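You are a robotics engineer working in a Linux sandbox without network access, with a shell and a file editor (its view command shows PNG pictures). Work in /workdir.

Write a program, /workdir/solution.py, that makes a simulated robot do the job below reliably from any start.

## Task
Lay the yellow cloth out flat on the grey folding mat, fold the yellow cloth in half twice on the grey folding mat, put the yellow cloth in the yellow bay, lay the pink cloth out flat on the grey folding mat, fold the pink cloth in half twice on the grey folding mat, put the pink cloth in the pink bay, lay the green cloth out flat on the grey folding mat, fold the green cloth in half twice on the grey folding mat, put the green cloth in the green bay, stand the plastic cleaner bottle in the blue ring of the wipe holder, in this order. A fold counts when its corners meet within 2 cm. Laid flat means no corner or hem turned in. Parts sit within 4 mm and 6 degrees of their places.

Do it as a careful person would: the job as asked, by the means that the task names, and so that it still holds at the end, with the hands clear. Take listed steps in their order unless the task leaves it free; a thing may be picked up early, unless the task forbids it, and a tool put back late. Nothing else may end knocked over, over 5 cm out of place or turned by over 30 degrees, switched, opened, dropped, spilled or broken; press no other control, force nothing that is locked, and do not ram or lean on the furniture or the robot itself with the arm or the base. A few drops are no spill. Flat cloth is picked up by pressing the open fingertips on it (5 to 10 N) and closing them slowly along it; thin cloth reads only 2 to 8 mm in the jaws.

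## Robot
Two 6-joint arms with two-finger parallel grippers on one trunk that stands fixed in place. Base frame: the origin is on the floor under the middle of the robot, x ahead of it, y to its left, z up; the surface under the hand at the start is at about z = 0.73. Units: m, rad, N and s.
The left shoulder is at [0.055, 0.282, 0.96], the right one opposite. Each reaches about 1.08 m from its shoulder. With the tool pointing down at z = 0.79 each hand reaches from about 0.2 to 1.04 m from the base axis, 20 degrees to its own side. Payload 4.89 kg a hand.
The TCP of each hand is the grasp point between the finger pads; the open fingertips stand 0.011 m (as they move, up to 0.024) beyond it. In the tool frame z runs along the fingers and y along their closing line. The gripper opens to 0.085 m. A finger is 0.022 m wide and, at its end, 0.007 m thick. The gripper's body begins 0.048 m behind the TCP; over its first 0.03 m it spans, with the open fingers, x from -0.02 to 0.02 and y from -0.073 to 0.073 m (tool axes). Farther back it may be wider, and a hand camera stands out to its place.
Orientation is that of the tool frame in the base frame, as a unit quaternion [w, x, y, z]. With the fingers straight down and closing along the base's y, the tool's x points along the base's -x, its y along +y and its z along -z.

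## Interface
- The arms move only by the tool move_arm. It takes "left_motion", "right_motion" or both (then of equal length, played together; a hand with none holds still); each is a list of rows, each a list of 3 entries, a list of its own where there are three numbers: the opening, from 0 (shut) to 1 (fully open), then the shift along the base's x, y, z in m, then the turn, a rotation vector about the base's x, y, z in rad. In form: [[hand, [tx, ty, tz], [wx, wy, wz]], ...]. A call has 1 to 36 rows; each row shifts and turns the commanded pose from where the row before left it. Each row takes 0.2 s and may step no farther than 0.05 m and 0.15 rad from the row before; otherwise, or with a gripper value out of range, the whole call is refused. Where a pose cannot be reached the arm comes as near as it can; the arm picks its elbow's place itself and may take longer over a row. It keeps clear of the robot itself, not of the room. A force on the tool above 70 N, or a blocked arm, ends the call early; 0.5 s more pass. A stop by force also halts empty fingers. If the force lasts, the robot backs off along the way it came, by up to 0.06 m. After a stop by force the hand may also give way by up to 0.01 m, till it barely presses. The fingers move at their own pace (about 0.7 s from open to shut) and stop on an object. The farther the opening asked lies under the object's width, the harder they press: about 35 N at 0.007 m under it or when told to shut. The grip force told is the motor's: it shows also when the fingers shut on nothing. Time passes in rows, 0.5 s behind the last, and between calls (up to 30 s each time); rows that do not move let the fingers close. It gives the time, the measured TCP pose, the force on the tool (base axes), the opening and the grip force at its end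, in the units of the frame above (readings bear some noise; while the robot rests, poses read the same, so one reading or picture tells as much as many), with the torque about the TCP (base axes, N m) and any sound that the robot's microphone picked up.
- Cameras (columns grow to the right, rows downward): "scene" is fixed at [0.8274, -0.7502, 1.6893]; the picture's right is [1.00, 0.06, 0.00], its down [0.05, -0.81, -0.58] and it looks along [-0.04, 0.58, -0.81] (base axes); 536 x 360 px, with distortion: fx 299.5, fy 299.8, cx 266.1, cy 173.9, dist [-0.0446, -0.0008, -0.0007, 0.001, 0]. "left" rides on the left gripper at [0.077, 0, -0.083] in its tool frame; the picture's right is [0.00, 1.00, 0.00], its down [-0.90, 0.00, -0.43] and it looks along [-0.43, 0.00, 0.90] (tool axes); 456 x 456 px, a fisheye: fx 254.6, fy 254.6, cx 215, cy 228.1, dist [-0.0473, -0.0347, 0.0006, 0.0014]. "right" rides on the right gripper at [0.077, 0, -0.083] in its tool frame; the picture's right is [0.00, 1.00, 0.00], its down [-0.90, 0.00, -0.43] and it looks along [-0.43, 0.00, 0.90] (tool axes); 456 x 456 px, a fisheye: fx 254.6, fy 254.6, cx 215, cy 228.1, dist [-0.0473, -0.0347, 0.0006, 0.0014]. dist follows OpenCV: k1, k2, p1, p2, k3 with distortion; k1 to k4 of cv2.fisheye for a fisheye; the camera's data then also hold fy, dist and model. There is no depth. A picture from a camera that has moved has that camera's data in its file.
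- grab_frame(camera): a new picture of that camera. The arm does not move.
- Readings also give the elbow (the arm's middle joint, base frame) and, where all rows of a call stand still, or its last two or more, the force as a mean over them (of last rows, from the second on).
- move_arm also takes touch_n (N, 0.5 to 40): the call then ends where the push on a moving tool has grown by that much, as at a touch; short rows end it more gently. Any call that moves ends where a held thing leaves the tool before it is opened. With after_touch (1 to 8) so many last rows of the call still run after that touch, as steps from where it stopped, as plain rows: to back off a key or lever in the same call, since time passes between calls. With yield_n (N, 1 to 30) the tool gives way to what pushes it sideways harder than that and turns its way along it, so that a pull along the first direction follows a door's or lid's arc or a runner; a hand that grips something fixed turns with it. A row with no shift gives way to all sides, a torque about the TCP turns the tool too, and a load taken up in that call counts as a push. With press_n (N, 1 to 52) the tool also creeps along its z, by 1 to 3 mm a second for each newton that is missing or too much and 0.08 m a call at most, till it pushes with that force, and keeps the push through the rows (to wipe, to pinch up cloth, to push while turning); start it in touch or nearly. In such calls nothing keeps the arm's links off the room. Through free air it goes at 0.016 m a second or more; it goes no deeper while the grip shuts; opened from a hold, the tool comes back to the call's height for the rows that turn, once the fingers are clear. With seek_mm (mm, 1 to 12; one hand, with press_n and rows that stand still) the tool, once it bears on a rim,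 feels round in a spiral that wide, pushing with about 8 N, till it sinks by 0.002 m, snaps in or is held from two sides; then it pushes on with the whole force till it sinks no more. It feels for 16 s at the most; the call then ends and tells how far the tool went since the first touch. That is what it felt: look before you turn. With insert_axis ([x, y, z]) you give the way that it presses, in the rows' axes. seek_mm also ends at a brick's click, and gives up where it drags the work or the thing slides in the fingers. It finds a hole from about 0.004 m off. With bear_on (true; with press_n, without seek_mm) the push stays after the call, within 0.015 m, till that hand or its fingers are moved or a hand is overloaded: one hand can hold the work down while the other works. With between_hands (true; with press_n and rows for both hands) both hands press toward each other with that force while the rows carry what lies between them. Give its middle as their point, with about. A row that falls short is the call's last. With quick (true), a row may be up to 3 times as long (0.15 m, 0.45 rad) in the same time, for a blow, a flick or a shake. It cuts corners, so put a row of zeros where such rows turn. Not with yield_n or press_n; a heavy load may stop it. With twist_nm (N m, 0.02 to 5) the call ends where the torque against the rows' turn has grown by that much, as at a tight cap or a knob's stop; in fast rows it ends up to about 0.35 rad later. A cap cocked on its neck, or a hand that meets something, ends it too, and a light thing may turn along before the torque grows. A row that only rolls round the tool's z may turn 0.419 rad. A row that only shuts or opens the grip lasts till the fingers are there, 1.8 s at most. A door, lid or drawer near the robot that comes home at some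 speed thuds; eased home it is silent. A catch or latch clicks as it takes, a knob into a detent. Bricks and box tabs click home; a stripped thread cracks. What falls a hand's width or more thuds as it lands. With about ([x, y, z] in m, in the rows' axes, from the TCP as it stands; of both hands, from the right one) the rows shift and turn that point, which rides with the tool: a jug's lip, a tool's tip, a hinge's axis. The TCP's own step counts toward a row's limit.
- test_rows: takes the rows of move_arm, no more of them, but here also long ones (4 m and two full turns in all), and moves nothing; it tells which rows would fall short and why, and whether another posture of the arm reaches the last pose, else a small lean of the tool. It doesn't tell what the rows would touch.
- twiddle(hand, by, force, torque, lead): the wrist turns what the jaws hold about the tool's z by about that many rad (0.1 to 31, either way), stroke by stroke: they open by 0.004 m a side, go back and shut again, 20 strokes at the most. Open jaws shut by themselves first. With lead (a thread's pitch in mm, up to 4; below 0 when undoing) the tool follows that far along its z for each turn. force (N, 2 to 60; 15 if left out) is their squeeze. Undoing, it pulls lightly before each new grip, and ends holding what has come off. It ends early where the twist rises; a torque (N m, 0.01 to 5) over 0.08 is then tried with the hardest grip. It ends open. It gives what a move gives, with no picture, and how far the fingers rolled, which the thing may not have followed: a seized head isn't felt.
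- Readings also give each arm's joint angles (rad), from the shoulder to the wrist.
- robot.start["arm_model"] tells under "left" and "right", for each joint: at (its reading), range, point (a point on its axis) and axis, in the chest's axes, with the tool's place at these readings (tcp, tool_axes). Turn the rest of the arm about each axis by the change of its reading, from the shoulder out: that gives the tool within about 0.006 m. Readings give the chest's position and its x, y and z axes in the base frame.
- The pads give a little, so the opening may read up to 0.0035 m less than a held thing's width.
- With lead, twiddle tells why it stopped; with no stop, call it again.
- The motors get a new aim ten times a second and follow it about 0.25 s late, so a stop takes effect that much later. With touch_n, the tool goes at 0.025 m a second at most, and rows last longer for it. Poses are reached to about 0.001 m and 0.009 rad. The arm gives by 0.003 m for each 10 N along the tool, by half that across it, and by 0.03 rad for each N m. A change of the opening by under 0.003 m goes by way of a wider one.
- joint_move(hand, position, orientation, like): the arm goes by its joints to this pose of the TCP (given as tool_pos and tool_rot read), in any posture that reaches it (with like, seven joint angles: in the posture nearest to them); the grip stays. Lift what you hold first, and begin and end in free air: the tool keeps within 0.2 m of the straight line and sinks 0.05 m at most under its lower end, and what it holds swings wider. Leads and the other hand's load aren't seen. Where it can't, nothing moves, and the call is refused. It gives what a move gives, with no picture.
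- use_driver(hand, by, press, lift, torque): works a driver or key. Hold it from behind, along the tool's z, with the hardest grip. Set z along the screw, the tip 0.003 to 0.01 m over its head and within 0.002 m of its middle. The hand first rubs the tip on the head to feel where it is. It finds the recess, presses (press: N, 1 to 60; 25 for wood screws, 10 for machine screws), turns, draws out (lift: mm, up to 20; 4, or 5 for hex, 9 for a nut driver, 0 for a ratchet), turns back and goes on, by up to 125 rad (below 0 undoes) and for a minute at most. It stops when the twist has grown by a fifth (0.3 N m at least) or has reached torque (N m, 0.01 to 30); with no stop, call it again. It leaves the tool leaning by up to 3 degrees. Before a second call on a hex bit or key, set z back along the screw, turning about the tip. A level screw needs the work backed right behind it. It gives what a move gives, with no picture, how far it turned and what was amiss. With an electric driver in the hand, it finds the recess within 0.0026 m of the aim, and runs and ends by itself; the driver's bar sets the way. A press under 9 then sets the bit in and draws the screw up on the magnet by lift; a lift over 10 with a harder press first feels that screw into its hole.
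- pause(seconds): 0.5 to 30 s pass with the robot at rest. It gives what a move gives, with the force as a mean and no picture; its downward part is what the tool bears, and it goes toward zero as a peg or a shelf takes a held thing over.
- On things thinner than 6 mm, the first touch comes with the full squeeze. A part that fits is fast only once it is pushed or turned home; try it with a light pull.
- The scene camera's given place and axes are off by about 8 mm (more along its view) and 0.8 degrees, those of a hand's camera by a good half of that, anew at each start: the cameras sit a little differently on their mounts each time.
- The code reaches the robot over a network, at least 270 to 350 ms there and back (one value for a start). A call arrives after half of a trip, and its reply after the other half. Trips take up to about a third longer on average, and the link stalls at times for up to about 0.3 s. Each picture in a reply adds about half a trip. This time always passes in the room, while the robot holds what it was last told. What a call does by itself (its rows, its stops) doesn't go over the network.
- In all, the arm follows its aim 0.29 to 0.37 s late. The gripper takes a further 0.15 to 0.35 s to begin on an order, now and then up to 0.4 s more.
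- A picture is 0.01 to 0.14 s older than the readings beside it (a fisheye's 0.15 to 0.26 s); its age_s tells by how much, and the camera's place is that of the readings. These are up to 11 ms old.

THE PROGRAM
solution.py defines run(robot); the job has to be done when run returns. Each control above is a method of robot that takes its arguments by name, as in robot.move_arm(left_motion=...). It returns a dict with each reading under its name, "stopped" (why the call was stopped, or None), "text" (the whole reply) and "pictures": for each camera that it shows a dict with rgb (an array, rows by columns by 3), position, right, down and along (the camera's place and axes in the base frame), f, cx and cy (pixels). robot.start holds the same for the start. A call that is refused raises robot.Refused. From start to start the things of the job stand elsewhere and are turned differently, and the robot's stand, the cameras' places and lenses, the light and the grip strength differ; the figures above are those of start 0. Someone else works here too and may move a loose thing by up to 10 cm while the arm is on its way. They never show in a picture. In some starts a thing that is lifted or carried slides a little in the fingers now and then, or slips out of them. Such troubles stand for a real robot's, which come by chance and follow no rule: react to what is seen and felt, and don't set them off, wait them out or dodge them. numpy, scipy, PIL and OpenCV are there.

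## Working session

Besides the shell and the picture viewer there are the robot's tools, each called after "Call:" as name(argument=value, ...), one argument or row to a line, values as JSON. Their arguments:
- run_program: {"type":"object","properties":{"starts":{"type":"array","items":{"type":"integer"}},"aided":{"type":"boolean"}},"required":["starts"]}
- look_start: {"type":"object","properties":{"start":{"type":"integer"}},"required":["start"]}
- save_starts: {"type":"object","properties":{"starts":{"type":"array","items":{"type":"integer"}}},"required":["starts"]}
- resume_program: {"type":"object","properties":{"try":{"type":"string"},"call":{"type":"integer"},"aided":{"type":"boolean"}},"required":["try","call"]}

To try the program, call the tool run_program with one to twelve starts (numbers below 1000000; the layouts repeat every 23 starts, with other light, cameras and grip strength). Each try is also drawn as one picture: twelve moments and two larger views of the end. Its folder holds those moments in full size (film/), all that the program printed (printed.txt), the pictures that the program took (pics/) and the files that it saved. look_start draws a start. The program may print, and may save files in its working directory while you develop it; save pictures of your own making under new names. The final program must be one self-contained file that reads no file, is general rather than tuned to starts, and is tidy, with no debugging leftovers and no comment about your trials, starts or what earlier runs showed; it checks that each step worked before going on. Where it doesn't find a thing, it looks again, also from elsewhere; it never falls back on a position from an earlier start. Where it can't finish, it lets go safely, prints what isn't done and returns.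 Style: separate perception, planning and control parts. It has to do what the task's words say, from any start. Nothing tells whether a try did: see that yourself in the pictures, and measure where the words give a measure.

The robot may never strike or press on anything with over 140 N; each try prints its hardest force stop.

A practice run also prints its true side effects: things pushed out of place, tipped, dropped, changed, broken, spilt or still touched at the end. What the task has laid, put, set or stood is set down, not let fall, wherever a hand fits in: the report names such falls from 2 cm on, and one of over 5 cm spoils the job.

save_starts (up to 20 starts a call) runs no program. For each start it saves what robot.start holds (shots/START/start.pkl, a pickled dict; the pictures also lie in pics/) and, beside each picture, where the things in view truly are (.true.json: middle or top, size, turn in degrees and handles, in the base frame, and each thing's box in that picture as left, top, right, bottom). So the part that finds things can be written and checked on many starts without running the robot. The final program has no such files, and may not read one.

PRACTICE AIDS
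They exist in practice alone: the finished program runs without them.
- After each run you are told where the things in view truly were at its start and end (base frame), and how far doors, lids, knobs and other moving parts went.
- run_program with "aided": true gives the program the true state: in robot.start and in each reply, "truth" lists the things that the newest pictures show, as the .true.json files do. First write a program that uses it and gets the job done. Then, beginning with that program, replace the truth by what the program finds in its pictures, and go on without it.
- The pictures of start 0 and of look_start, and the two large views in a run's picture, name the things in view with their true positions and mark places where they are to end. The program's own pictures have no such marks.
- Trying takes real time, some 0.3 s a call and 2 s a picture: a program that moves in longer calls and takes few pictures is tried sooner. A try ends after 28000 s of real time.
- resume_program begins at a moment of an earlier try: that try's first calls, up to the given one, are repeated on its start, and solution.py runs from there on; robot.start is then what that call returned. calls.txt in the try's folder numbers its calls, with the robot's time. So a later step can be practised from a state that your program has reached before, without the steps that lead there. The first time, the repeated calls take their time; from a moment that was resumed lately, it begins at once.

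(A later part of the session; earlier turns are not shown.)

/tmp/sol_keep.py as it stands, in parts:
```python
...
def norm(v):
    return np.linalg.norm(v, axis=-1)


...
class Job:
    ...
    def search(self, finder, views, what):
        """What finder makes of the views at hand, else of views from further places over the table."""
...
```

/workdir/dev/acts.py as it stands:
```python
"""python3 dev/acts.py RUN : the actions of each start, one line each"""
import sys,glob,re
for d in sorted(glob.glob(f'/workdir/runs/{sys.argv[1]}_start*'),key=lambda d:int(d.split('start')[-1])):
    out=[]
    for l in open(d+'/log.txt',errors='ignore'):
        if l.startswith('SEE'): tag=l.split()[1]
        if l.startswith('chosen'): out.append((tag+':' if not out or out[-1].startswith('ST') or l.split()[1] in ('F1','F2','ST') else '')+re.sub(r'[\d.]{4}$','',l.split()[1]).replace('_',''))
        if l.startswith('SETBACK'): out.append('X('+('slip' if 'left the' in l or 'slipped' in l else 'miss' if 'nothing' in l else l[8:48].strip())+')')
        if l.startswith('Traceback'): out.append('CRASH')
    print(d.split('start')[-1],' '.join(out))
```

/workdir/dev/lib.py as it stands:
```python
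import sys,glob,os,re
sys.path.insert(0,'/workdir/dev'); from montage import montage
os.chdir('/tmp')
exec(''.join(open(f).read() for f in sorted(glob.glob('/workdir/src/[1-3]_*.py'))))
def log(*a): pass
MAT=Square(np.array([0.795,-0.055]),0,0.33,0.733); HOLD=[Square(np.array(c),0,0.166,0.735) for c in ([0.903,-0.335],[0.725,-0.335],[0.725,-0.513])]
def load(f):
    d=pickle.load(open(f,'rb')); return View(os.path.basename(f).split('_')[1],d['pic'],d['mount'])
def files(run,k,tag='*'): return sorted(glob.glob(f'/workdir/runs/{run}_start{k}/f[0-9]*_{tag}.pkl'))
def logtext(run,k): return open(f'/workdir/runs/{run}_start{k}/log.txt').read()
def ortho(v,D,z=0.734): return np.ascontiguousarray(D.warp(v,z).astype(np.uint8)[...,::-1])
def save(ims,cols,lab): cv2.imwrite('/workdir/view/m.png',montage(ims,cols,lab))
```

```bash
cd /workdir; python3 dev/acts.py 017; cat > dev/pa.py <<'EOF'
"""table of practice stows in run 017-like logs"""
exec(open('/workdir/dev/lib.py').read())
def practices(run):
    R=[]
    for d in sorted(glob.glob(f'/workdir/runs/{run}_start*')):
        k=d.split('start')[1]; T=logtext(run,k)
        for m in re.finditer(r'PRACTICE (\S+)',T):
            tag=m.group(1); mode=eval(re.findall(r'MODE (.*)',T[:m.start()])[-1]); rest=T[m.end():]
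            e=re.search(r'INBAY (\S+) (\S+) (\S+) (\S+) (\S+)|SETBACK.*',rest)
            if not e: continue
            seg=rest[:e.start()]
            R.append(dict(k=k,tag=tag,rel=mode['rel'],bite=mode['bite'],stride=mode['stride'],gaps=[round(1000*list(eval(x).values())[0],1) for x in re.findall(r'PINCH (.*)',seg)],prop='PROPPED' in seg,
                 res=e.groups()[1:] if e.group(1) else e.group(0)))
    return R
if __name__=='__main__':
    for r in practices(sys.argv[1]): print(*r.values())
EOF
python3 dev/pa.py 017
```

```text
71 g0:T T S P2 P2D TOW g6:F1 g7:F2 g8:ST g8:ST g8:ST g8:ST g8:ST g8:ST g8:ST T S P1 P2D TOW RUB20 g14:F1 g15:F2 g16:ST g16:ST g16:ST g16:ST g16:ST g16:ST g16:ST
72 p0:T T T S S S P0 P1 P2D TOW p10:F1 p11:F2 T T S P1 P2V TOW p18:F1 p19:F2 p20:ST p20:ST p20:ST p20:ST p20:ST p20:ST p20:ST T T S P2V
73 p0:T S P2D TOW p4:F1 p5:F2 T K P2 X(slip) P1 P2D TOW p12:F1 p13:F2 T K P2D TOW RUB24 P2V TOW p21:F1 p22:F2 p23:ST p23:ST p23:ST p23:ST p23:ST p23:ST p23:ST
74 y0:T S S P2D TOW y5:F1 y6:F2 y7:ST y7:ST y7:ST y7:ST y7:ST y7:ST y7:ST T X(the fingers did not get hold of the clot) T X(the fingers did not get hold of the clot) T X(the fingers did not get hold of the clot) T X(the fingers did not get hold of the clot) T X(the fingers did not get hold of the clot) T X(the fingers did not get hold of the clot) T X(slip) T X(the fingers did not get hold of the clot) T X(the fingers did not get hold of the clot) X(slip) T X(the fingers did not get hold of the clot) X(slip) C X(the fingers did not get hold of the clot) X(slip) T X(the fingers did not get hold of the clot) T X(the fingers did not get hold of the clot) T X(the fingers did not get hold of the clot) T X(the fingers did not get hold of the clot) T X(the fingers did not get hold of the clot)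 X(slip) T X(the fingers did not get hold of the clot) T X(the fingers did not get hold of the clot) X(slip) T X(the fingers did not get hold of the clot) X(slip) C X(the fingers did not get hold of the clot) X(slip) T X(stopped in row 6 (right hand): the force) T X(the fingers did not get hold of the clot) T X(the fingers did not get hold of the clot) C X(slip) T X(the fingers did not get hold of the clot) X(slip) C X(the fingers did not get hold of the clot) X(slip) T X(slip) C X(the fingers did not get hold of the clot) T X(the fingers did not get hold of the clot) T X(the fingers did not get hold of the clot) T X(the fingers did not get hold of the clot) T X(the fingers did not get hold of the clot) T X(the fingers did not get hold of the clot) T T S P1 K P1 X(slip) K
75 y0:T S S X(slip) S X(slip) S X(slip) X(slip) T X(slip) P2 X(slip) X(slip) T X(slip) S X(slip) X(slip) S X(slip) S X(slip) S X(slip) T X(slip) T X(slip) S X(slip) T X(slip) T X(slip) T X(slip) S X(slip) T X(slip) S X(slip) X(slip) S X(slip) X(slip) T X(slip) T X(slip) T X(slip) T X(slip) T X(slip) S X(slip) X(slip) T X(stopped in row 6 (right hand): the force) T X(slip) T X(slip) T X(slip) S X(slip) X(stopped in row 12 (right hand): the forc) X(stopped in row 7 (right hand): the force) X(slip) T X(slip) T X(slip) T X(slip) S X(slip) X(slip) S X(slip) X(slip) T X(slip) P1 X(slip) X(slip) S X(slip) X(slip) T X(slip)
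76 y0:T T S P1 P2D TOW y6:F1 y7:F2 T S P1 P2V TOW y13:F1 y14:F2 T T S P1 P2V TOW RUB10 y22:F1 y23:F2 y24:ST y24:ST y24:ST y24:ST y24:ST T S K
77 y0:T K P2V TOW RUB11 y5:F1 y6:F2 T S K P2V TOW y12:F1 y13:F2 y14:ST y14:ST y14:ST y14:ST y14:ST y14:ST y14:ST T X(the fingers did not get hold of the clot) T S K P2D TOW y20:F1 P1 S P1 P2D
78 p0:T K P0 P2 P2V TOW p6:F1 p7:F2 T K P2D TOW p12:F1 p13:F2 T S T S P2 K S P2 P1 X(slip) P0 P1 P2D TOW RUB16 p28:F1 p29:F2 p30:ST p30:ST p30:ST p30:ST p30:ST p30:ST p30:ST
79 p0:T T S S P2V TOW RUB8 p7:F1 p8:F2 p9:ST p9:ST p9:ST p9:ST p9:ST p9:ST p9:ST T T T S P2 S T S K K K P2V TOW RUB19 RUB14 P2V TOW RUB12 p27:F1 p28:F2
80 y0:T S S P1 P2D TOW y6:F1 y7:F2 y8:ST y8:ST y8:ST y8:ST y8:ST y8:ST y8:ST T T K S P1 P2D TOW P2V TOW RUB9 y18:F1 y19:F2 y20:ST y20:ST y20:ST y20:ST
81 y0:T S P1 P2D TOW y5:F1 y6:F2 y7:ST y7:ST y7:ST y7:ST y7:ST y7:ST y7:ST T S P2D TOW y11:F1 y12:F2 y13:ST y13:ST y13:ST y13:ST y13:ST T S
82 g0:T T K K S K K K P2V TOW g10:F1 g11:F2 T S S P2D TOW RUB5 g18:F1 g19:F2 T K K P2 P2D TOW g26:F1 g27:F2 g28:ST g28:ST g28:ST g28:ST g28:ST g28:ST g28:ST
71 g8x1 i 0.034 0.018 [6.5] True ('1.0276', '0.0598', '-0.0784', 'False')
71 g8x2 d 0.034 0.018 [3.0] False ('1.0337', '0.0565', '-0.0815', 'False')
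71 g8x3 a 0.046 0.035 [4.9] False ('1.0448', '0.0605', '-0.0755', 'False')
71 g8x4 a 0.034 0.018 [4.7] False ('0.9528', '0.0753', '-0.0668', 'False')
71 g8x5 P 0.034 0.018 [5.9] False ('0.9405', '0.0825', '-0.0544', 'False')
71 g8x6 b 0.046 0.018 [3.9] False ('0.8833', '0.0635', '-0.0685', 'False')
71 g8x7 i 0.046 0.035 [8.7] True ('0.8736', '0.0645', '-0.0645', 'False')
71 g16x1 b 0.034 0.035 [3.4] False ('1.0312', '0.0565', '-0.0785', 'True')
71 g16x2 d 0.046 0.018 [5.9] False ('0.9626', '0.0555', '-0.0815', 'True')
71 g16x3 P 0.046 0.018 [6.3] False ('0.9408', '0.0755', '-0.0575', 'True')
71 g16x4 d 0.034 0.018 [4.0] False ('0.9617', '0.0541', '-0.0808', 'False')
71 g16x5 a 0.034 0.018 [3.9] False ('0.9591', '0.0565', '-0.0775', 'False')
71 g16x6 b 0.046 0.035 [7.8] False ('0.9237', '0.0545', '-0.0734', 'True')
71 g16x7 P 0.046 0.035 [6.2] False ('0.9765', '0.0785', '-0.0495', 'True')
72 p20x1 b 0.046 0.018 [3.7] False ('1.014', '0.0545', '-0.0785', 'False')
72 p20x2 d 0.046 0.018 [3.1] False ('0.9911', '0.0505', '-0.0825', 'True')
72 p20x3 i 0.034 0.018 [6.0] False ('0.9515', '0.0635', '-0.0655', 'True')
72 p20x4 d 0.034 0.018 [4.2] False ('1.0227', '0.0655', '-0.0764', 'True')
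72 p20x5 a 0.046 0.018 [8.0] True ('1.0284', '0.0665', '-0.0715', 'True')
72 p20x6 b 0.034 0.018 [4.4] False ('1.0031', '0.0625', '-0.0745', 'False')
72 p20x7 i 0.046 0.035 [7.0] False ('1.001', '0.0641', '-0.0711', 'True')
73 p23x1 b 0.034 0.035 [3.6] False ('0.9817', '0.0545', '-0.0784', 'True')
73 p23x2 a 0.046 0.035 [9.2] True ('0.9625', '0.0535', '-0.0715', 'True')
73 p23x3 a 0.034 0.035 [9.4] True ('0.9854', '0.0665', '-0.0585', 'True')
73 p23x4 b 0.046 0.035 [9.7] True ('0.9757', '0.0525', '-0.0735', 'True')
73 p23x5 i 0.046 0.018 [6.3] False ('0.9593', '0.0605', '-0.0665', 'True')
73 p23x6 i 0.034 0.035 [4.1] False ('0.9172', '0.0693', '-0.0635', 'True')
73 p23x7 P 0.046 0.018 [10.8] True ('1.007', '0.0825', '-0.0595', 'True')
74 y7x1 a 0.046 0.035 [3.7] False ('0.9587', '0.0565', '-0.0815', 'True')
74 y7x2 d 0.034 0.035 [4.1] False ('0.937', '0.0555', '-0.0793', 'True')
74 y7x3 b 0.046 0.018 [3.7] False ('0.9005', '0.0625', '-0.0735', 'True')
74 y7x4 a 0.034 0.035 [3.3] False ('0.9383', '0.0565', '-0.0772', 'True')
74 y7x5 P 0.034 0.018 [7.6] False ('0.9837', '0.0735', '-0.0645', 'True')
74 y7x6 i 0.046 0.035 [3.4] False ('0.9433', '0.0585', '-0.0795', 'True')
74 y7x7 P 0.046 0.035 [5.0] False ('0.919', '0.0875', '-0.0485', 'True')
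76 y24x1 P 0.046 0.018 [7.0] False ('1.0107', '0.0815', '-0.0483', 'False')
76 y24x2 i 0.034 0.035 [4.4] False ('0.9337', '0.0565', '-0.0705', 'True')
76 y24x3 d 0.046 0.035 [7.6] False ('1.0139', '0.0595', '-0.0785', 'False')
76 y24x4 d 0.034 0.018 [7.4] False ('1.1239', '0.0575', '-0.1095', 'False')
76 y24x5 P 0.034 0.018 [3.2] False ('1.3109', '0.0755', '-0.1004', 'False')
77 y14x1 b 0.046 0.035 [6.5] False ('0.9599', '0.058', '-0.0813', 'True')
77 y14x2 b 0.034 0.035 [3.4] False ('0.977', '0.0558', '-0.0803', 'True')
77 y14x3 i 0.034 0.018 [3.5] False ('0.9535', '0.0781', '-0.0714', 'True')
77 y14x4 i 0.046 0.018 [4.0] False ('0.9626', '0.0611', '-0.0702', 'False')
77 y14x5 a 0.034 0.035 [4.0] False ('0.9731', '0.0629', '-0.0694', 'False')
77 y14x6 d 0.046 0.018 [3.2] False ('0.9846', '0.057', '-0.0813', 'False')
77 y14x7 P 0.046 0.018 [3.9] False ('0.9761', '0.0838', '-0.0543', 'False')
78 p30x1 P 0.046 0.018 [6.3] False ('0.9849', '0.0695', '-0.0595', 'True')
78 p30x2 d 0.034 0.018 [7.4] False ('1.0207', '0.0595', '-0.0785', 'False')
78 p30x3 a 0.034 0.035 [6.9] True ('1.0357', '0.0615', '-0.0775', 'False')
78 p30x4 b 0.034 0.035 [6.8] False ('1.0547', '0.0575', '-0.0815', 'False')
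78 p30x5 i 0.034 0.018 [5.7] False ('1.0624', '0.0644', '-0.0805', 'False')
78 p30x6 b 0.046 0.018 [6.5] False ('1.0361', '0.0661', '-0.0775', 'False')
78 p30x7 i 0.046 0.018 [6.5] False ('1.0223', '0.0655', '-0.0765', 'False')
79 p9x1 d 0.046 0.035 [5.3] False ('0.9369', '0.0505', '-0.0735', 'True')
79 p9x2 d 0.034 0.035 [5.9] False ('0.9544', '0.0595', '-0.0805', 'True')
79 p9x3 i 0.034 0.035 [7.6] False ('0.8711', '0.0648', '-0.0615', 'False')
79 p9x4 i 0.046 0.035 [4.8] False ('0.8977', '0.0615', '-0.0664', 'False')
79 p9x5 b 0.034 0.018 [5.2] False ('0.9515', '0.0645', '-0.0675', 'True')
79 p9x6 a 0.046 0.018 [4.9] False ('0.9317', '0.0615', '-0.0725', 'True')
79 p9x7 P 0.046 0.018 [4.3] False ('0.9083', '0.0953', '-0.0295', 'True')
80 y8x1 b 0.046 0.035 [4.6] False ('0.9811', '0.0634', '-0.0716', 'False')
80 y8x2 d 0.046 0.035 [10.0] True ('0.9713', '0.0554', '-0.0755', 'False')
80 y8x3 d 0.034 0.035 [8.1] True ('0.9676', '0.0651', '-0.0656', 'True')
80 y8x4 P 0.034 0.018 [8.4] True ('0.9856', '0.0824', '-0.0479', 'True')
80 y8x5 P 0.046 0.035 [8.2] True ('0.985', '0.0794', '-0.0523', 'True')
80 y8x6 i 0.034 0.018 [3.6] False ('0.9363', '0.0614', '-0.0685', 'True')
80 y8x7 b 0.034 0.035 [4.8] False ('0.9367', '0.0696', '-0.0576', 'True')
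80 y20x1 i 0.046 0.035 [7.3] False ('0.9704', '0.0663', '-0.0754', 'True')
80 y20x2 a 0.034 0.018 [3.2] False ('0.9811', '0.0546', '-0.0774', 'True')
80 y20x3 a 0.046 0.018 [3.6] False ('0.9522', '0.0494', '-0.0795', 'True')
80 y20x4 P 0.034 0.035 [7.5] False ('1.1365', '0.0824', '-0.0814', 'False')
81 y7x1 i 0.046 0.035 [4.5] False ('0.8961', '0.0575', '-0.0794', 'False')
81 y7x2 d 0.046 0.035 [7.7] True ('0.9424', '0.0655', '-0.0625', 'False')
81 y7x3 P 0.046 0.035 [5.3] False ('0.9525', '0.0814', '-0.0614', 'True')
81 y7x4 b 0.046 0.018 [4.5] True ('0.9418', '0.0564', '-0.0805', 'False')
81 y7x5 a 0.034 0.035 [4.4] False ('0.9096', '0.0684', '-0.0741', 'False')
81 y7x6 b 0.034 0.035 [4.2] False ('0.9219', '0.0682', '-0.0735', 'False')
81 y7x7 d 0.034 0.018 [4.8] False ('0.9417', '0.0672', '-0.0778', 'False')
81 y13x1 P 0.034 0.035 [4.1] False ('1.0245', '0.0715', '-0.0595', 'False')
81 y13x2 a 0.046 0.018 [7.4] False ('1.0161', '0.0651', '-0.0685', 'False')
81 y13x3 i 0.034 0.035 [7.8] False ('0.9765', '0.0648', '-0.0644', 'False')
81 y13x4 d 0.034 0.035 [4.1] False ('0.9689', '0.0554', '-0.0785', 'False')
81 y13x5 i 0.046 0.035 [8.1] True ('1.0468', '0.0745', '-0.0755', 'False')
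82 g28x1 b 0.046 0.018 [3.6] False ('0.911', '0.0525', '-0.0785', 'True')
82 g28x2 i 0.034 0.018 [3.8] False ('0.9208', '0.0665', '-0.0604', 'True')
82 g28x3 b 0.034 0.035 [9.3] True ('0.9734', '0.0655', '-0.0675', 'True')
82 g28x4 a 0.034 0.035 [9.6] True ('0.963', '0.0585', '-0.0755', 'True')
82 g28x5 d 0.034 0.018 [10.0] True ('0.9522', '0.0555', '-0.0775', 'True')
82 g28x6 d 0.046 0.035 [6.0] False ('0.9219', '0.0505', '-0.0795', 'True')
82 g28x7 P 0.034 0.018 [6.7] False ('0.9646', '0.0755', '-0.0595', 'True')
```

```bash
cd /workdir && awk '/SEE y0 /,/SEE y6 /' runs/017_start75/log.txt | grep -v "^look\|MODE\|FOLDS" | cut -c1-210 | head -150; cat dev/seq.py
```

```text
SEE y0 area 0.0160 centre [0.7782, 0.2449] sides [0.185, 0.0395, 0.1371, 0.1829] gaps [0.0179, 0.0006, 0.0062, 0.0055] stray 0.0215 skew 0.6371 yaw 0.3719
options [('T', 0.06), ('S', 0.05), ('T', 0.05), ('S', 0.05), ('S', 0.04), ('S', 0.04)]
chosen T0.06 {'left': ([0.821, 0.217], -0.99)}
t 31.5 real 47 rows 12 {} []
     left [0.8204, 0.2166, 0.7583] err [-0.6, 0.1, 0.0] yaw -0.99 lean 0.00 F [-0.4, -0.6, 0.6] gap 0.0385 0.1
     right [0.6002, -0.4598, 1.0107] err [0.2, 0.2, -0.3] yaw 0.00 lean 0.00 F [0.3, 0.2, -0.1] gap 0.0853 0.1
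t 33.9 real 57 rows 4 {'press_n': 9.0} []
     left [0.822, 0.2171, 0.7575] err [1.0, 0.6, -0.8] yaw -0.99 lean 0.00 F [0.8, 0.2, 8.8] gap 0.0022 37.4
t 35.3 real 65 rows 2 {} []
     left [0.8217, 0.2171, 0.758] err [-0.3, 0.0, 0.0] yaw -0.99 lean 0.00 F [-0.3, -0.3, 4.1] gap 0.0022 36.8
PINCH {'left': 0.0022}
t 40.9 real 91 rows 23 {} []
     left [0.7437, 0.2204, 1.0942] err [-1.9, -0.1, -2.8] yaw 1.57 lean 0.00 F [-1.0, -0.4, -0.6] gap 0.0018 36.6
t 44.3 real 111 rows 12 {} []
     left [0.7434, -0.15, 0.7653] err [-0.4, -0.5, -1.7] yaw 1.57 lean 0.00 F [-0.2, 1.2, 2.7] gap 0.0018 36.9
t 47.1 real 126 rows 7 {'press_n': 5.0} []
     left [0.7433, -0.1365, 0.7603] err [-0.5, -1.0, -4.5] yaw 1.57 lean 0.00 F [-0.5, -0.6, 0.8] gap 0.0421 0.4
t 51.4 real 133 rows 16 {} []
     left [0.8031, 0.0556, 0.9754] err [-1.1, 0.4, -0.6] yaw 0.00 lean 0.00 F [0.6, 0.9, -0.6] gap 0.0851 0.1
     right [0.8036, -0.1655, 0.9748] err [-0.6, -0.7, -1.2] yaw 0.00 lean 0.00 F [-0.3, 0.5, -0.2] gap 0.0853 0.1
SEE y1 area 0.0174 centre [0.7684, -0.0957] sides [0.1394, 0.2106, 0.1088, 0.1567] gaps [0.0004, 0.0471, 0.0083, 0.018] stray 0.0186 skew 0.6945 yaw 0.2036
options [('S', 0.19), ('S', 0.16), ('S', 0.15), ('T', 0.13), ('T', 0.14), ('S', 0.11)]
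chosen S0.19 {'left': ([0.795, -0.008], 1.35), 'right': ([0.727, -0.176], -2.52)}
t 57.6 real 143 rows 18 {} []
     left [0.7941, -0.0078, 0.7588] err [-0.4, 0.6, 0.5] yaw -1.79 lean 0.00 F [-0.1, -0.1, -0.6] gap 0.0383 0.0
     right [0.7273, -0.1755, 0.759] err [0.2, 0.8, 0.7] yaw 0.62 lean 0.00 F [0.3, 0.6, 1.3] gap 0.0377 0.2
t 64.2 real 174 rows 4 {'press_n': 9.0} []
     left [0.7951, -0.0088, 0.7585] err [0.6, -0.4, 0.2] yaw -1.79 lean 0.00 F [-2.8, 1.5, 11.1] gap 0.0028 7.6
     right [0.7272, -0.1758, 0.7609] err [0.1, 0.5, 2.6] yaw 0.62 lean 0.00 F [-0.5, 1.8, 8.5] gap 0.0077 14.5
t 65.6 real 183 rows 2 {} []
     left [0.7953, -0.0089, 0.7586] err [0.2, -0.1, -0.4] yaw -1.80 lean 0.01 F [0.1, 1.1, 4.2] gap 0.0028 7.5
     right [0.7273, -0.176, 0.7617] err [0.1, -0.2, 0.3] yaw 0.62 lean 0.01 F [0.5, 1.3, 5.3] gap 0.0065 10.8
t 68.5 real 197 rows 4 {} []
     right [0.7275, -0.1765, 0.7617] err [0.3, -0.7, -0.9] yaw 0.62 lean 0.01 F [0.0, -0.1, 3.4] gap 0.0045 36.6
PINCH {'left': 0.0028, 'right': 0.0045}
t 71.5 real 212 rows 10 {} []
     left [0.9663, 0.0382, 0.9978] err [-0.7, 0.5, -1.6] yaw -1.38 lean 0.48 F [0.1, -0.3, -0.1] gap 0.0028 7.0
     right [0.9691, -0.1488, 0.9978] err [0.0, -1.5, -1.9] yaw 1.03 lean 0.33 F [0.6, -0.5, -0.1] gap 0.0041 36.5
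t 73.9 real 224 rows 2 {'touch_n': 2.0} ["stopped in row 1 (right hand): the force on the tool changed by as much as was asked; the commanded pose now lies on the row's line, as far along as t"]
     left [0.9663, 0.0631, 0.9974] err [-1.1, -58.2, -2.5] yaw -1.38 lean 0.48 F [1.0, -0.9, 0.2] gap 0.0028 6.7
     right [0.9691, -0.174, 0.9979] err [0.4, 56.9, -1.3] yaw 1.03 lean 0.33 F [-0.3, 1.5, 0.1] gap 0.0041 36.9
STRETCH 0.2331 0.0482
t 77.8 real 244 rows 10 {} []
     left [0.7125, 0.0599, 0.764] err [-0.3, -0.3, -0.1] yaw -1.38 lean 0.00 F [-0.2, -1.4, 0.4] gap 0.0028 6.7
     right [0.7122, -0.1684, 0.7671] err [0.5, 0.5, 3.2] yaw 1.03 lean 0.00 F [1.1, 1.7, 8.8] gap 0.0041 36.3
t 80.8 real 258 rows 7 {'press_n': 5.0} []
     left [0.7108, 0.0728, 0.7552] err [0.7, -1.2, -6.7] yaw -1.38 lean 0.00 F [0.6, -3.7, 4.1] gap 0.0419 1.0
     right [0.7038, -0.181, 0.7621] err [-0.7, -0.1, 0.5] yaw 1.03 lean 0.00 F [-0.4, -0.2, -0.1] gap 0.0419 0.0
t 84.8 real 264 rows 15 {} []
     left [0.8034, 0.0566, 0.9739] err [-0.8, 1.4, -2.1] yaw 0.00 lean 0.00 F [-0.2, 0.0, 0.5] gap 0.0852 0.2
     right [0.804, -0.1646, 0.9767] err [-0.2, 0.2, 0.7] yaw 0.00 lean 0.00 F [-1.1, 0.6, -0.4] gap 0.085 0.1
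SEE y2 area 0.0203 centre [0.7409, -0.0538] sides [0.2418, 0.1703, 0.243, 0.0398] gaps [0.0005, 0.0206, 0.0083, 0.0103] stray 0.0124 skew 0.9998 yaw -0.0944
options [('S', 0.15), ('S', 0.15), ('T', 0.12), ('S', 0.11), ('S', 0.1), ('S', 0.11)]
chosen S0.15 {'left': ([0.723, 0.055], 1.35), 'right': ([0.824, -0.123], -0.29)}
t 91.7 real 276 rows 18 {} []
     left [0.7228, 0.0552, 0.7599] err [-0.3, -0.1, 1.6] yaw -1.79 lean 0.00 F [-0.6, -0.4, 0.0] gap 0.0383 0.0
     right [0.8234, -0.1227, 0.7587] err [-0.3, 0.7, 0.4] yaw -0.29 lean 0.00 F [-0.6, -0.6, -0.2] gap 0.0377 0.0
t 94.1 real 284 rows 4 {'press_n': 9.0} []
     left [0.7254, 0.0543, 0.7578] err [2.3, -1.0, -0.5] yaw -1.79 lean 0.00 F [5.9, -0.4, 9.7] gap 0.0025 36.6
     right [0.8246, -0.1237, 0.7586] err [0.9, -0.3, 0.3] yaw -0.29 lean 0.00 F [-0.2, -0.5, 8.6] gap 0.0016 36.7
t 95.5 real 288 rows 2 {} []
     left [0.7245, 0.0543, 0.7581] err [-0.9, 0.0, -0.2] yaw -1.79 lean 0.02 F [3.8, -0.7, 4.1] gap 0.0025 36.9
     right [0.8244, -0.1236, 0.7587] err [-0.2, 0.1, -0.4] yaw -0.29 lean 0.00 F [1.2, -0.3, 3.3] gap 0.0016 36.7
PINCH {'left': 0.0025, 'right': 0.0016}
t 98.5 real 302 rows 11 {} ['stopped in row 11 (right hand): the held thing left the tool; the commanded pose is now the measured one']
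     left [0.6235, 0.0513, 0.953] err [35.8, 2.5, -44.0] yaw -2.31 lean 0.00 F [4.8, -3.8, -8.9] gap 0.0025 37.3
     right [0.6527, -0.1504, 0.9633] err [66.0, 5.9, -33.7] yaw -0.81 lean 0.00 F [2.5, -0.6, -2.9] gap 0.0 29.3
SETBACK stopped in row 11 (right hand): the held thing left the tool; the commanded pose is now the measured one
t 101.2 real 311 rows 5 {} []
     left [0.7105, 0.0522, 0.9589] err [-1.1, 1.3, 5.9] yaw -2.17 lean 0.02 F [0.3, -1.7, -2.5] gap 0.0025 37.1
     right [0.6526, -0.1496, 0.966] err [-0.1, 0.8, 2.7] yaw -0.67 lean 0.00 F [-0.4, 0.1, -0.6] gap 0.0304 0.1
t 105.7 real 325 rows 13 {} []
     left [0.7379, -0.1561, 1.0717] err [-1.6, 0.8, -4.8] yaw -2.17 lean 0.21 F [-2.3, 4.4, -35.1] gap 0.0025 37.0
     right [0.6008, -0.4594, 1.0147] err [0.8, 0.6, 3.7] yaw 0.00 lean 0.00 F [0.3, 0.5, 1.1] gap 0.0849 0.0
t 109.0 real 340 rows 11 {} []
     left [0.7448, 0.1577, 0.78] err [-0.5, -2.8, 11.0] yaw -2.17 lean 0.00 F [-0.4, -9.0, -0.3] gap 0.0025 37.0
t 115.7 real 348 rows 24 {} []
     left [0.8045, 0.055, 0.9881] err [0.3, -0.2, 12.1] yaw 0.00 lean 0.00 F [0.3, 0.8, 0.4] gap 0.0851 0.0
     right [0.8046, -0.1645, 0.9759] err [0.4, 0.3, -0.1] yaw 0.00 lean 0.00 F [-0.7, -0.4, 0.2] gap 0.0849 0.0
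SEE y3 area 0.0186 centre [0.738, -0.0507] sides [0.2824, 0.0528, 0.1562, 0.1569] gaps [0.0055, 0.0241, 0.0017, 0.006] stray 0.0349 skew 0.7527 yaw 0.1497
options [('S', 0.17), ('S', 0.16), ('T', 0.14), ('S', 0.13), ('T', 0.1), ('S', 0.09)]
chosen S0.16 {'left': ([0.685, 0.088], 2.14), 'right': ([0.787, -0.111], -0.14)}
t 120.5 real 357 rows 13 {} []
     left [0.6837, 0.0888, 0.7578] err [-1.2, 0.4, -0.5] yaw -1.00 lean 0.00 F [-0.3, 0.3, -0.2] gap 0.0379 0.1
     right [0.7868, -0.1115, 0.7572] err [-0.3, -0.7, -1.1] yaw -0.14 lean 0.00 F [0.5, 0.3, 1.6] gap 0.0383 0.0
t 127.1 real 377 rows 4 {'press_n': 9.0} []
     left [0.685, 0.088, 0.7571] err [0.1, -0.4, -1.2] yaw -1.00 lean 0.00 F [-2.4, 1.3, 9.4] gap 0.0024 37.0
     right [0.7876, -0.1117, 0.7583] err [0.5, -0.9, 0.0] yaw -0.14 lean 0.00 F [0.0, -3.4, 8.0] gap 0.0027 15.5
t 128.5 real 382 rows 2 {} []
     left [0.685, 0.088, 0.7572] err [0.0, 0.0, -0.4] yaw -1.00 lean 0.00 F [-0.9, 0.4, 3.7] gap 0.0024 36.9
     right [0.7875, -0.1115, 0.7584] err [-0.1, 0.2, -0.4] yaw -0.14 lean 0.01 F [0.9, -1.9, 4.0] gap 0.0027 15.3
PINCH {'left': 0.0024, 'right': 0.0027}
t 130.4 real 391 rows 9 {} ['stopped in row 6 (right hand): the held thing left the tool; the commanded pose is now the measured one']
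     left [0.6808, 0.0884, 0.8852] err [93.0, 30.2, -111.8] yaw -1.55 lean 0.00 F [3.4, 0.0, -5.3] gap 0.0024 36.6
     right [0.7726, -0.1163, 0.8854] err [185.9, 49.4, -111.6] yaw -0.70 lean 0.00 F [5.1, 0.4, -4.8] gap 0.0001 0.1
SETBACK stopped in row 6 (right hand): the held thing left the tool; the commanded pose is now the measured one
t 132.8 real 398 rows 4 {} []
     left [0.7096, 0.0876, 0.9089] err [-2.2, -0.6, 4.9] yaw -1.05 lean 0.02 F [-0.1, -1.9, -1.5] gap 0.0024 37.2
     right [0.7721, -0.1137, 0.9079] err [-0.5, 2.6, 4.9] yaw -0.19 lean 0.02 F [1.1, -0.4, -0.5] gap 0.0302 0.1
t 137.6 real 414 rows 14 {} []
     left [0.7368, -0.1569, 1.0735] err [-2.7, -0.0, -3.0] yaw -1.05 lean 0.21 F [-3.2, 2.6, -33.0] gap 0.0024 37.0
     right [0.6003, -0.4586, 1.0173] err [0.3, 1.4, 6.3] yaw 0.00 lean 0.00 F [-0.7, 0.0, 0.0] gap 0.0849 0.1
t 140.8 real 429 rows 11 {} []
     left [0.7446, 0.158, 0.7768] err [-0.7, -2.5, 7.8] yaw -1.05 lean 0.00 F [-1.6, -7.8, -0.7] gap 0.0024 37.0
t 146.3 real 436 rows 18 {} []
     left [0.8055, 0.0544, 0.9849] err [1.3, -0.8, 8.9] yaw 0.00 lean 0.00 F [0.6, -0.8, 0.2] gap 0.0847 0.1
     right [0.8032, -0.1639, 0.9748] err [-1.0, 0.9, -1.2] yaw 0.00 lean 0.00 F [0.4, 0.5, 0.1] gap 0.0849 0.0
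SEE y4 area 0.0204 centre [0.7473, -0.0222] sides [0.3112, 0.0774, 0.1964, 0.1338] gaps [0.0354, 0.0187, 0.0042, 0.0035] stray 0.0271 skew 0.7807 yaw -0.0247
options [('S', 0.12), ('S', 0.09), ('T', 0.1), ('S', 0.04), ('T', 0.05), ('S', 0.14)]
chosen S0.12 {'left': ([0.78, 0.05], 0.61), 'right': ([0.751, -0.135], -1.45)}
t 152.0 real 448 rows 17 {} []
     left [0.7793, 0.0503, 0.7584] err [-0.3, 0.1, 0.1] yaw 0.61 lean 0.00 F [-0.2, 0.0, 2.5] gap 0.0381 0.3
     right [0.752, -0.1355, 0.7589] err [0.8, -0.4, 0.6] yaw 1.69 lean 0.00 F [0.1, -0.3, 0.3] gap 0.0382 0.1
t 156.0 real 467 rows 4 {'press_n': 9.0} []
     left [0.7794, 0.0497, 0.7603] err [-0.2, -0.5, 2.0] yaw 0.61 lean 0.00 F [-0.6, -0.7, 8.9] gap 0.0041 23.1
     right [0.7462, -0.1352, 0.759] err [-5.0, -0.1, 0.7] yaw 1.69 lean 0.00 F [-16.4, -3.1, 9.9] gap 0.0023 36.8
t 158.1 real 475 rows 2 {} []
     left [0.78, 0.0499, 0.7609] err [0.6, 0.2, 0.1] yaw 0.62 lean 0.01 F [0.8, -0.8, 5.6] gap 0.0021 36.9
     right [0.7462, -0.1353, 0.7592] err [0.0, -0.1, -0.3] yaw 1.69 lean 0.02 F [-18.2, -3.1, 5.2] gap 0.0023 36.6
PINCH {'left': 0.0021, 'right': 0.0023}
t 159.7 real 481 rows 8 {} ['stopped in row 4 (right hand): the held thing left the tool; the commanded pose is now the measured one']
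     left [0.7799, 0.0508, 0.8471] err [192.2, 10.8, -149.9] yaw 0.80 lean 0.00 F [-0.3, -0.2, -0.4] gap 0.0016 36.4
     right [0.755, -0.1357, 0.8495] err [168.2, 11.8, -147.5] yaw 1.88 lean 0.00 F [-0.8, 0.6, -0.3] gap 0.0001 29.8
SETBACK stopped in row 4 (right hand): the held thing left the tool; the commanded pose is now the measured one
t 162.3 real 489 rows 5 {} []
     left [0.7768, 0.0462, 0.8981] err [-3.1, -4.6, -5.9] yaw 0.62 lean 0.00 F [-3.6, -12.4, -9.2] gap 0.0016 36.8
     right [0.7563, -0.1348, 0.9026] err [1.3, 0.9, -0.4] yaw 1.68 lean 0.02 F [-0.8, 0.4, 0.1] gap 0.0299 0.0
t 166.3 real 500 rows 17 {} ['stopped in row 16 (left hand): the held thing left the tool; the commanded pose is now the measured one']
     left [0.7429, -0.1318, 1.0683] err [3.4, 25.1, -8.2] yaw 0.62 lean 0.21 F [0.0, 0.1, -1.7] gap 0.0 29.6
     right [0.6181, -0.4225, 0.9981] err [18.1, 37.5, -12.9] yaw 0.00 lean 0.00 F [-0.3, -0.1, -0.1] gap 0.0852 0.0
SETBACK stopped in row 16 (left hand): the held thing left the tool; the commanded pose is now the measured one
t 168.9 real 503 rows 4 {} []
     left [0.7425, -0.1317, 1.0697] err [-0.4, 0.1, 1.4] yaw 0.62 lean 0.20 F [-1.1, 0.0, 0.1] gap 0.0302 0.1
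     right [0.6192, -0.421, 0.998] err [1.1, 1.5, -0.1] yaw 0.18 lean 0.01 F [0.1, 0.1, 0.0] gap 0.03 0.1
t 171.9 real 504 rows 10 {} []
     left [0.8044, 0.0552, 0.9768] err [0.2, -0.0, 0.8] yaw 0.00 lean 0.00 F [-0.9, 0.5, -0.2] gap 0.0852 0.0
     right [0.8052, -0.162, 0.9764] err [1.0, 2.8, 0.4] yaw 0.00 lean 0.00 F [-0.6, -0.1, -0.2] gap 0.0848 0.1
SEE y6 area 0.0145 centre [0.7617, -0.1498] sides [0.073, 0.183, 0.1224, 0.1649] gaps [0.0124, 0.0083, 0.0363, 0.0053] stray 0.0337 skew 0.4569 yaw 0.0116
"""python3 dev/seq.py RUN STEP COLS starts... : one top view per SEE, with the grips chosen next"""
exec(open('/workdir/dev/lib.py').read())
run,step,cols=sys.argv[1],float(sys.argv[2]),int(sys.argv[3]); ims=[];lab=[]
for k in sys.argv[4:]:
    k,_,pat=k.partition(':')
    L=logtext(run,k).splitlines(); n0=len(ims)
    for i,l in enumerate(L):
        if not l.startswith('SEE') or not re.search(pat,l.split()[1]): continue
        looks=[int(x.split()[1]) for x in L[:i] if x.startswith('look')][-2:]
        v=load(glob.glob(f'/workdir/runs/{run}_start{k}/f{looks[0]:03d}_*.pkl')[0])
        c=np.array(eval(re.search(r'centre (\[.*?\])',l).group(1))); c=np.array([0.785,-0.045]) if len([x for x in L[:i] if x.startswith('look') and x.split()[-1]==l.split()[1]])==2 else c
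        D=Grid(c,[0.175,0.195],step); im=ortho(v,D); t=''
        for x in L[i+1:]:
            if x.startswith('SEE'): break
            if x.startswith('chosen'):
                for h,(p,a) in eval(x[x.index('{'):]).items():
                    p=np.array(p); q=lambda u:tuple(np.round(D.pixels(u)).astype(int).tolist())
                    cv2.line(im,q(p-0.014*perp(heading(a))),q(p+0.014*perp(heading(a))),(255,0,0) if h=='left' else (0,0,255),2)
                t+=' '+x.split()[1]
            if x.startswith('PINCH'): t+=' g'+'/'.join('%.1f'%(1000*g) for g in eval(x[6:]).values())
            if x.startswith('STRETCH'): t+=' D%d'%(1000*float(x.split()[1]))
            if x.startswith('SETBACK'): t+=' X'
        cv2.putText(im,t,(0,im.shape[0]-5),0,0.42,(255,255,255),2,cv2.LINE_AA); cv2.putText(im,t,(0,im.shape[0]-5),0,0.42,(0,0,0),1,cv2.LINE_AA)
        ims.append(im); lab.append(k+' '+l.split()[1]+' '+l.split()[3][2:])
    if not pat:
        while len(ims)%cols: ims.append(ims[0]*0); lab.append('')
save(ims,cols,lab)
```

```bash
cd /workdir && python3 dev/seq.py 017 0.0013 6 '75:y([0-9]|1[0-7])'
```

```text
(no output)
```

View /workdir/view/m.png

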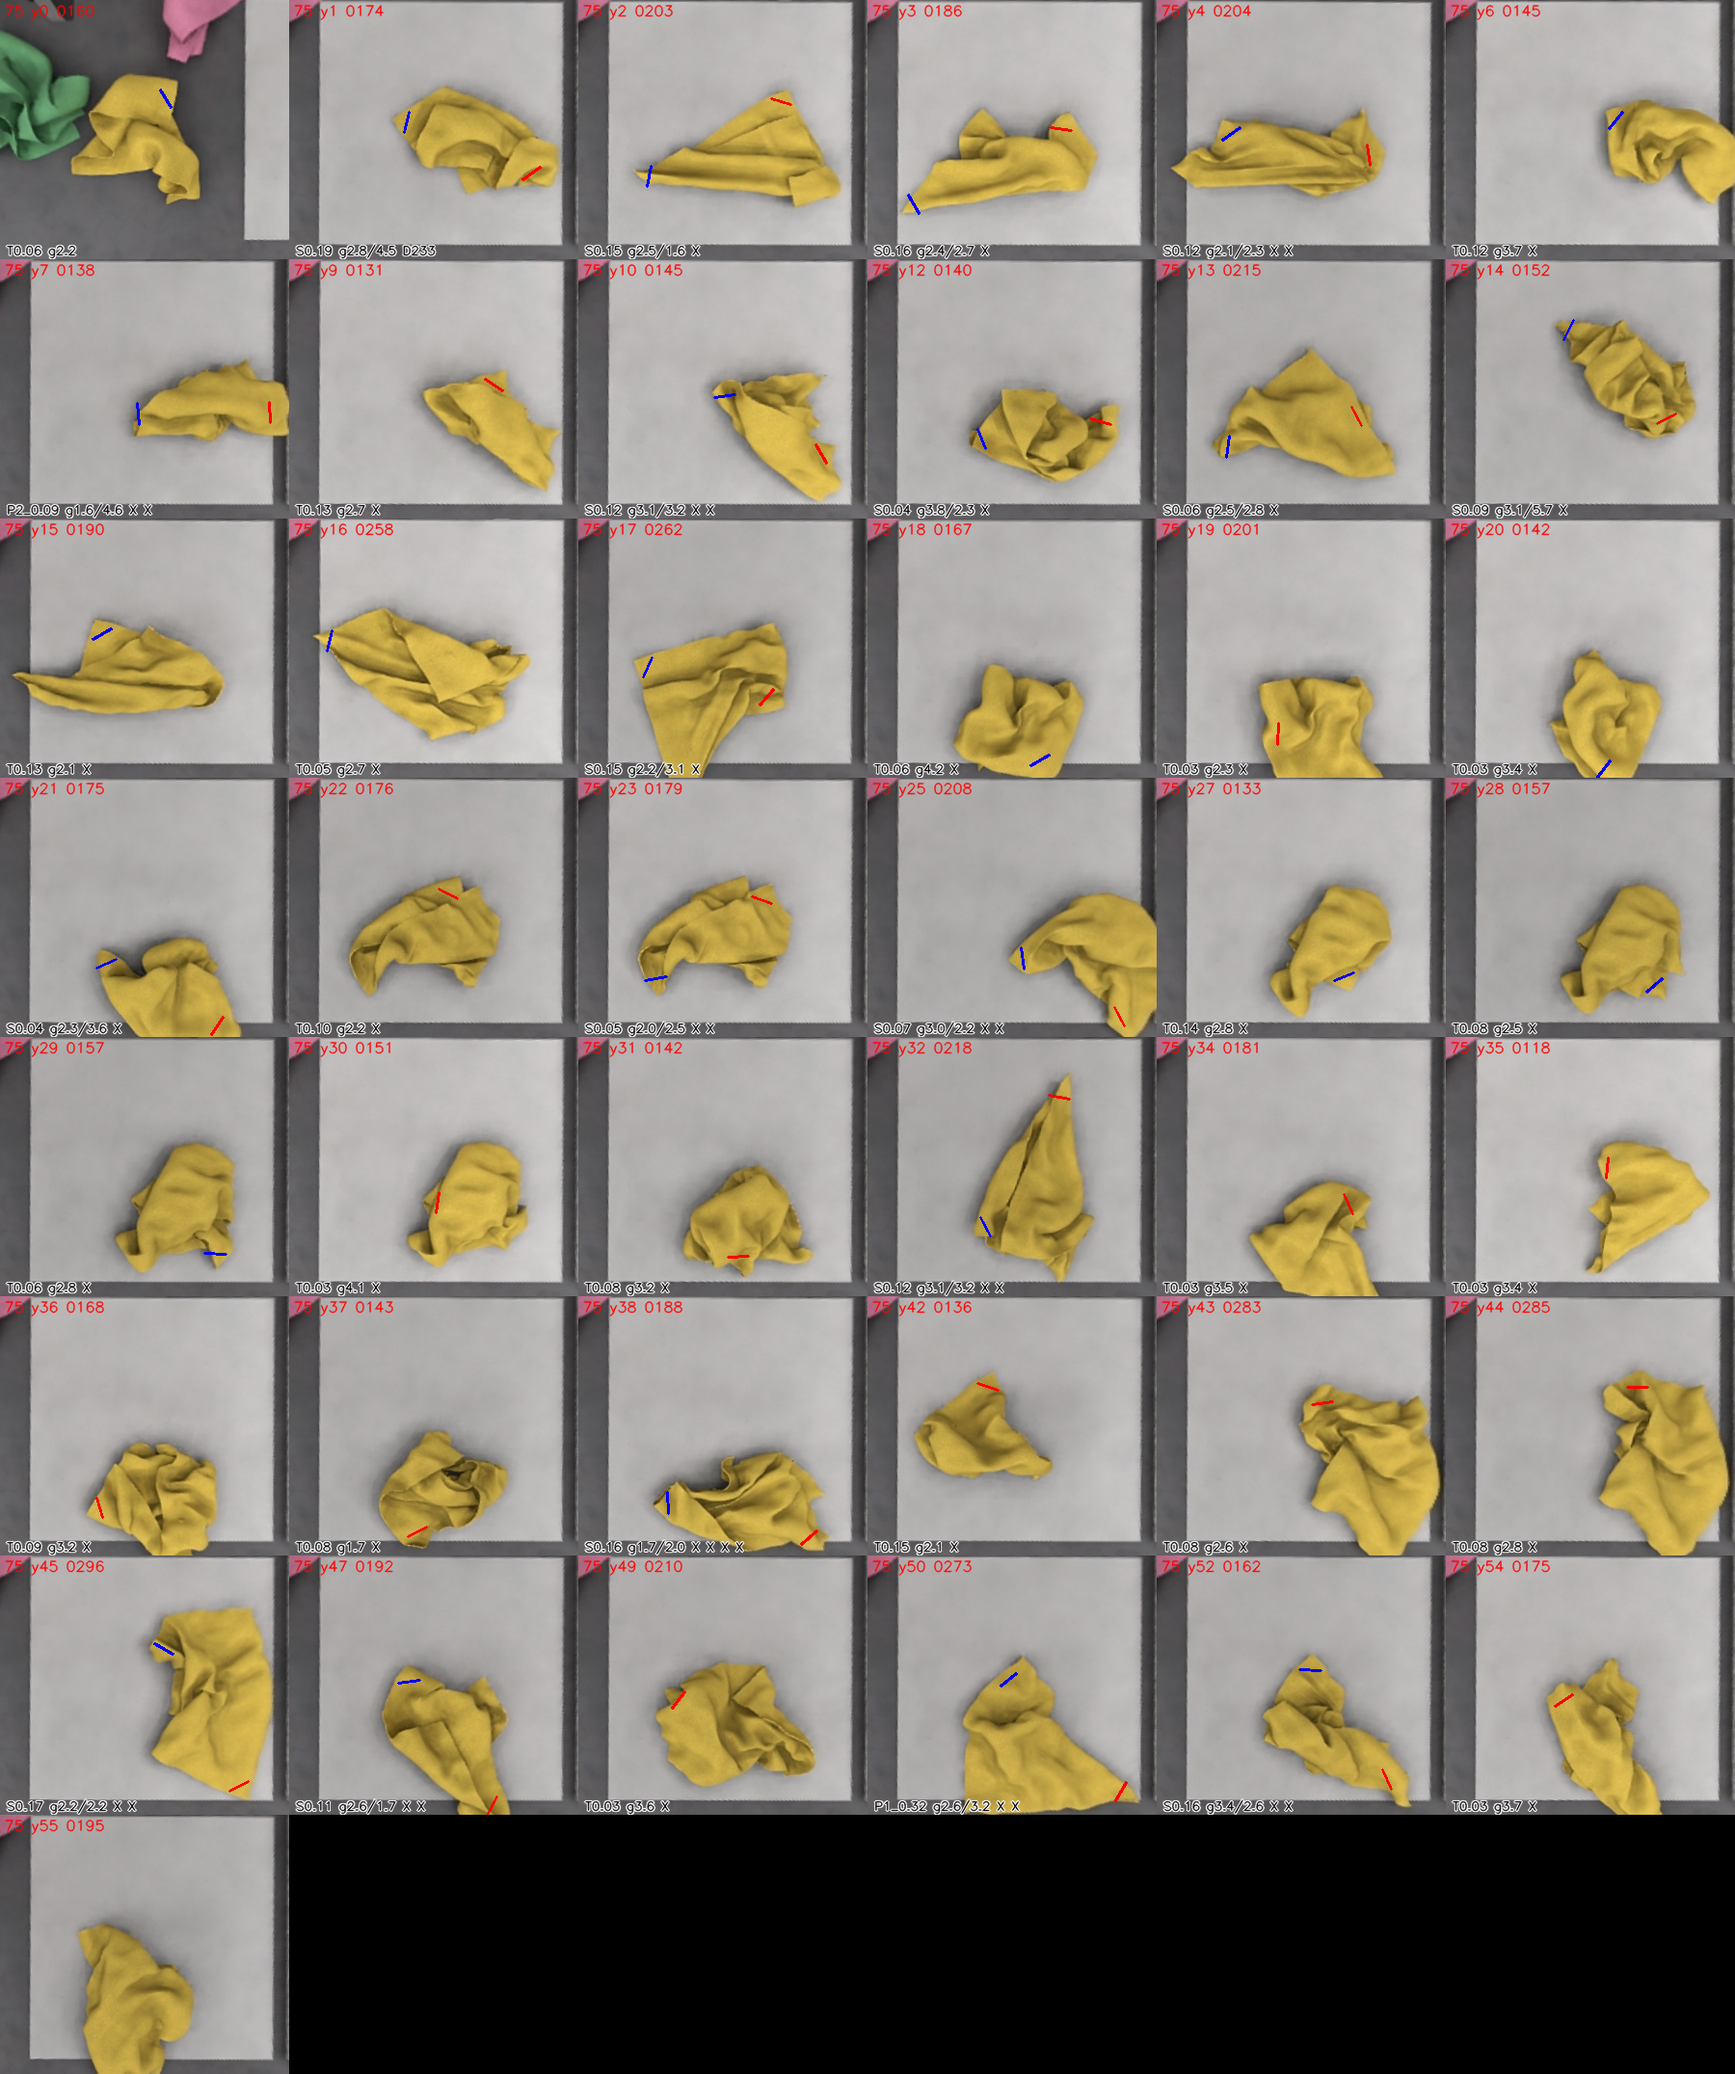

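```bash
cd /workdir && cat > dev/teth.py <<'EOF'
exec(open('/workdir/dev/lib.py').read())
run,k=sys.argv[1:3]; L=logtext(run,k).splitlines(); tag=''; t=0
for l in L:
    if l.startswith('SEE'): tag=l.split()[1]
    if l.startswith('t '): t=float(l.split()[1]); head=l
    m=re.match(r'\s+(left|right) (\[.*?\]) err (\[.*?\]) yaw (\S+) lean (\S+) F (\[.*?\]) gap (\S+) (\S+)',l)
    if m:
        p,F,g=np.array(eval(m.group(2))),np.array(eval(m.group(6))),float(m.group(7))
        if 0.001<g<0.01 and norm(F)>6 and F[2]<2 and 'press' not in head:
            tip=p-[0,0,0.02]; s=(0.733-tip[2])/min(F[2],-1e-3)
            print(tag,t,m.group(1),'tip',tip.round(3),'F',F,'hit',(tip+s*F)[:2].round(3) if F[2]<-0.3*norm(F) else '', 'len %.3f'%(s*norm(F)) if F[2]<-0.3*norm(F) else '')
EOF
python3 dev/teth.py 017 75 | head -50; echo; python3 dev/teth.py 016 63 | head -50
```

```text
y2 98.5 left tip [0.624 0.051 0.933] F [ 4.8 -3.8 -8.9] hit [ 0.731 -0.034] len 0.243
y2 105.7 left tip [ 0.738 -0.156  1.052] F [ -2.3   4.4 -35.1] hit [ 0.717 -0.116] len 0.322
y2 109.0 left tip [0.745 0.158 0.76 ] F [-0.4 -9.  -0.3] hit  
y3 130.4 left tip [0.681 0.088 0.865] F [ 3.4  0.  -5.3] hit [0.766 0.088] len 0.157
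y3 137.6 left tip [ 0.737 -0.157  1.053] F [ -3.2   2.6 -33. ] hit [ 0.706 -0.132] len 0.323
y3 140.8 left tip [0.745 0.158 0.757] F [-1.6 -7.8 -0.7] hit  
y4 162.3 left tip [0.777 0.046 0.878] F [ -3.6 -12.4  -9.2] hit [ 0.72  -0.149] len 0.250
y12 287.2 left tip [ 0.741 -0.157  1.048] F [ -2.1   2.2 -31.5] hit [ 0.72  -0.135] len 0.317
y12 290.4 left tip [0.746 0.157 0.758] F [ -0.9 -13.6  -0.7] hit  
y14 338.3 left tip [ 0.739 -0.157  1.054] F [ -1.    1.9 -21.2] hit [ 0.723 -0.128] len 0.323
y21 496.7 left tip [0.624 0.022 0.933] F [ 6.1 -6.2 -8.8] hit [ 0.763 -0.119] len 0.281
y21 504.3 left tip [ 0.741 -0.155  1.052] F [ -1.1   4.4 -44.7] hit [ 0.733 -0.123] len 0.321
y38 835.2 right tip [ 0.858 -0.155  0.944] F [-8.4  0.5  0.6] hit  
y38 841.8 right tip [0.78  0.015 0.958] F [ -4.2  -6.8 -13.5] hit [ 0.71  -0.099] len 0.261
y38 844.2 right tip [0.779 0.013 0.956] F [ -2.1  -6.7 -10.9] hit [ 0.736 -0.124] len 0.266
y38 846.4 right tip [0.764 0.059 0.966] F [-0.7 -3.6 -5. ] hit [ 0.731 -0.109] len 0.289
y47 961.1 right tip [ 0.601 -0.148  0.911] F [  7.7   3.7 -10.4] hit [ 0.733 -0.084] len 0.231

y22 703.2 left tip [ 0.899 -0.002  0.868] F [-0.1 -8.  -0.7] hit  
y22 703.2 right tip [ 0.898 -0.107  0.867] F [0.3 8.1 1.2] hit  
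y41 1203.4 right tip [0.741 0.168 1.057] F [-0.5 -2.5 -7. ] hit [0.717 0.052] len 0.345
y45 1305.9 left tip [ 0.741 -0.148  1.041] F [ -1.5  20.7 -30.6] hit [0.726 0.06 ] len 0.372
y46 1332.8 left tip [ 0.74  -0.152  1.048] F [ -0.2   9.7 -16.6] hit [0.736 0.032] len 0.365
y53 1447.6 right tip [ 0.619 -0.126  0.926] F [ 5.   3.7 -8.3] hit [ 0.735 -0.041] len 0.241
y58 1538.0 right tip [ 0.895 -0.123  0.935] F [-5.2  4.2 -4. ] hit [0.632 0.089] len 0.393
y58 1540.6 right tip [ 0.895 -0.123  0.933] F [-4.1  3.5 -5. ] hit [0.731 0.017] len 0.294
y58 1545.2 right tip [0.742 0.163 1.049] F [ -0.8  -7.1 -19.7] hit [0.729 0.049] len 0.336
y59 1567.1 right tip [ 0.586 -0.159  0.964] F [  7.3  11.9 -12.4] hit [0.722 0.062] len 0.348
y59 1574.1 right tip [0.739 0.162 1.053] F [ -1.4  -8.6 -22.9] hit [0.719 0.041] len 0.343
```

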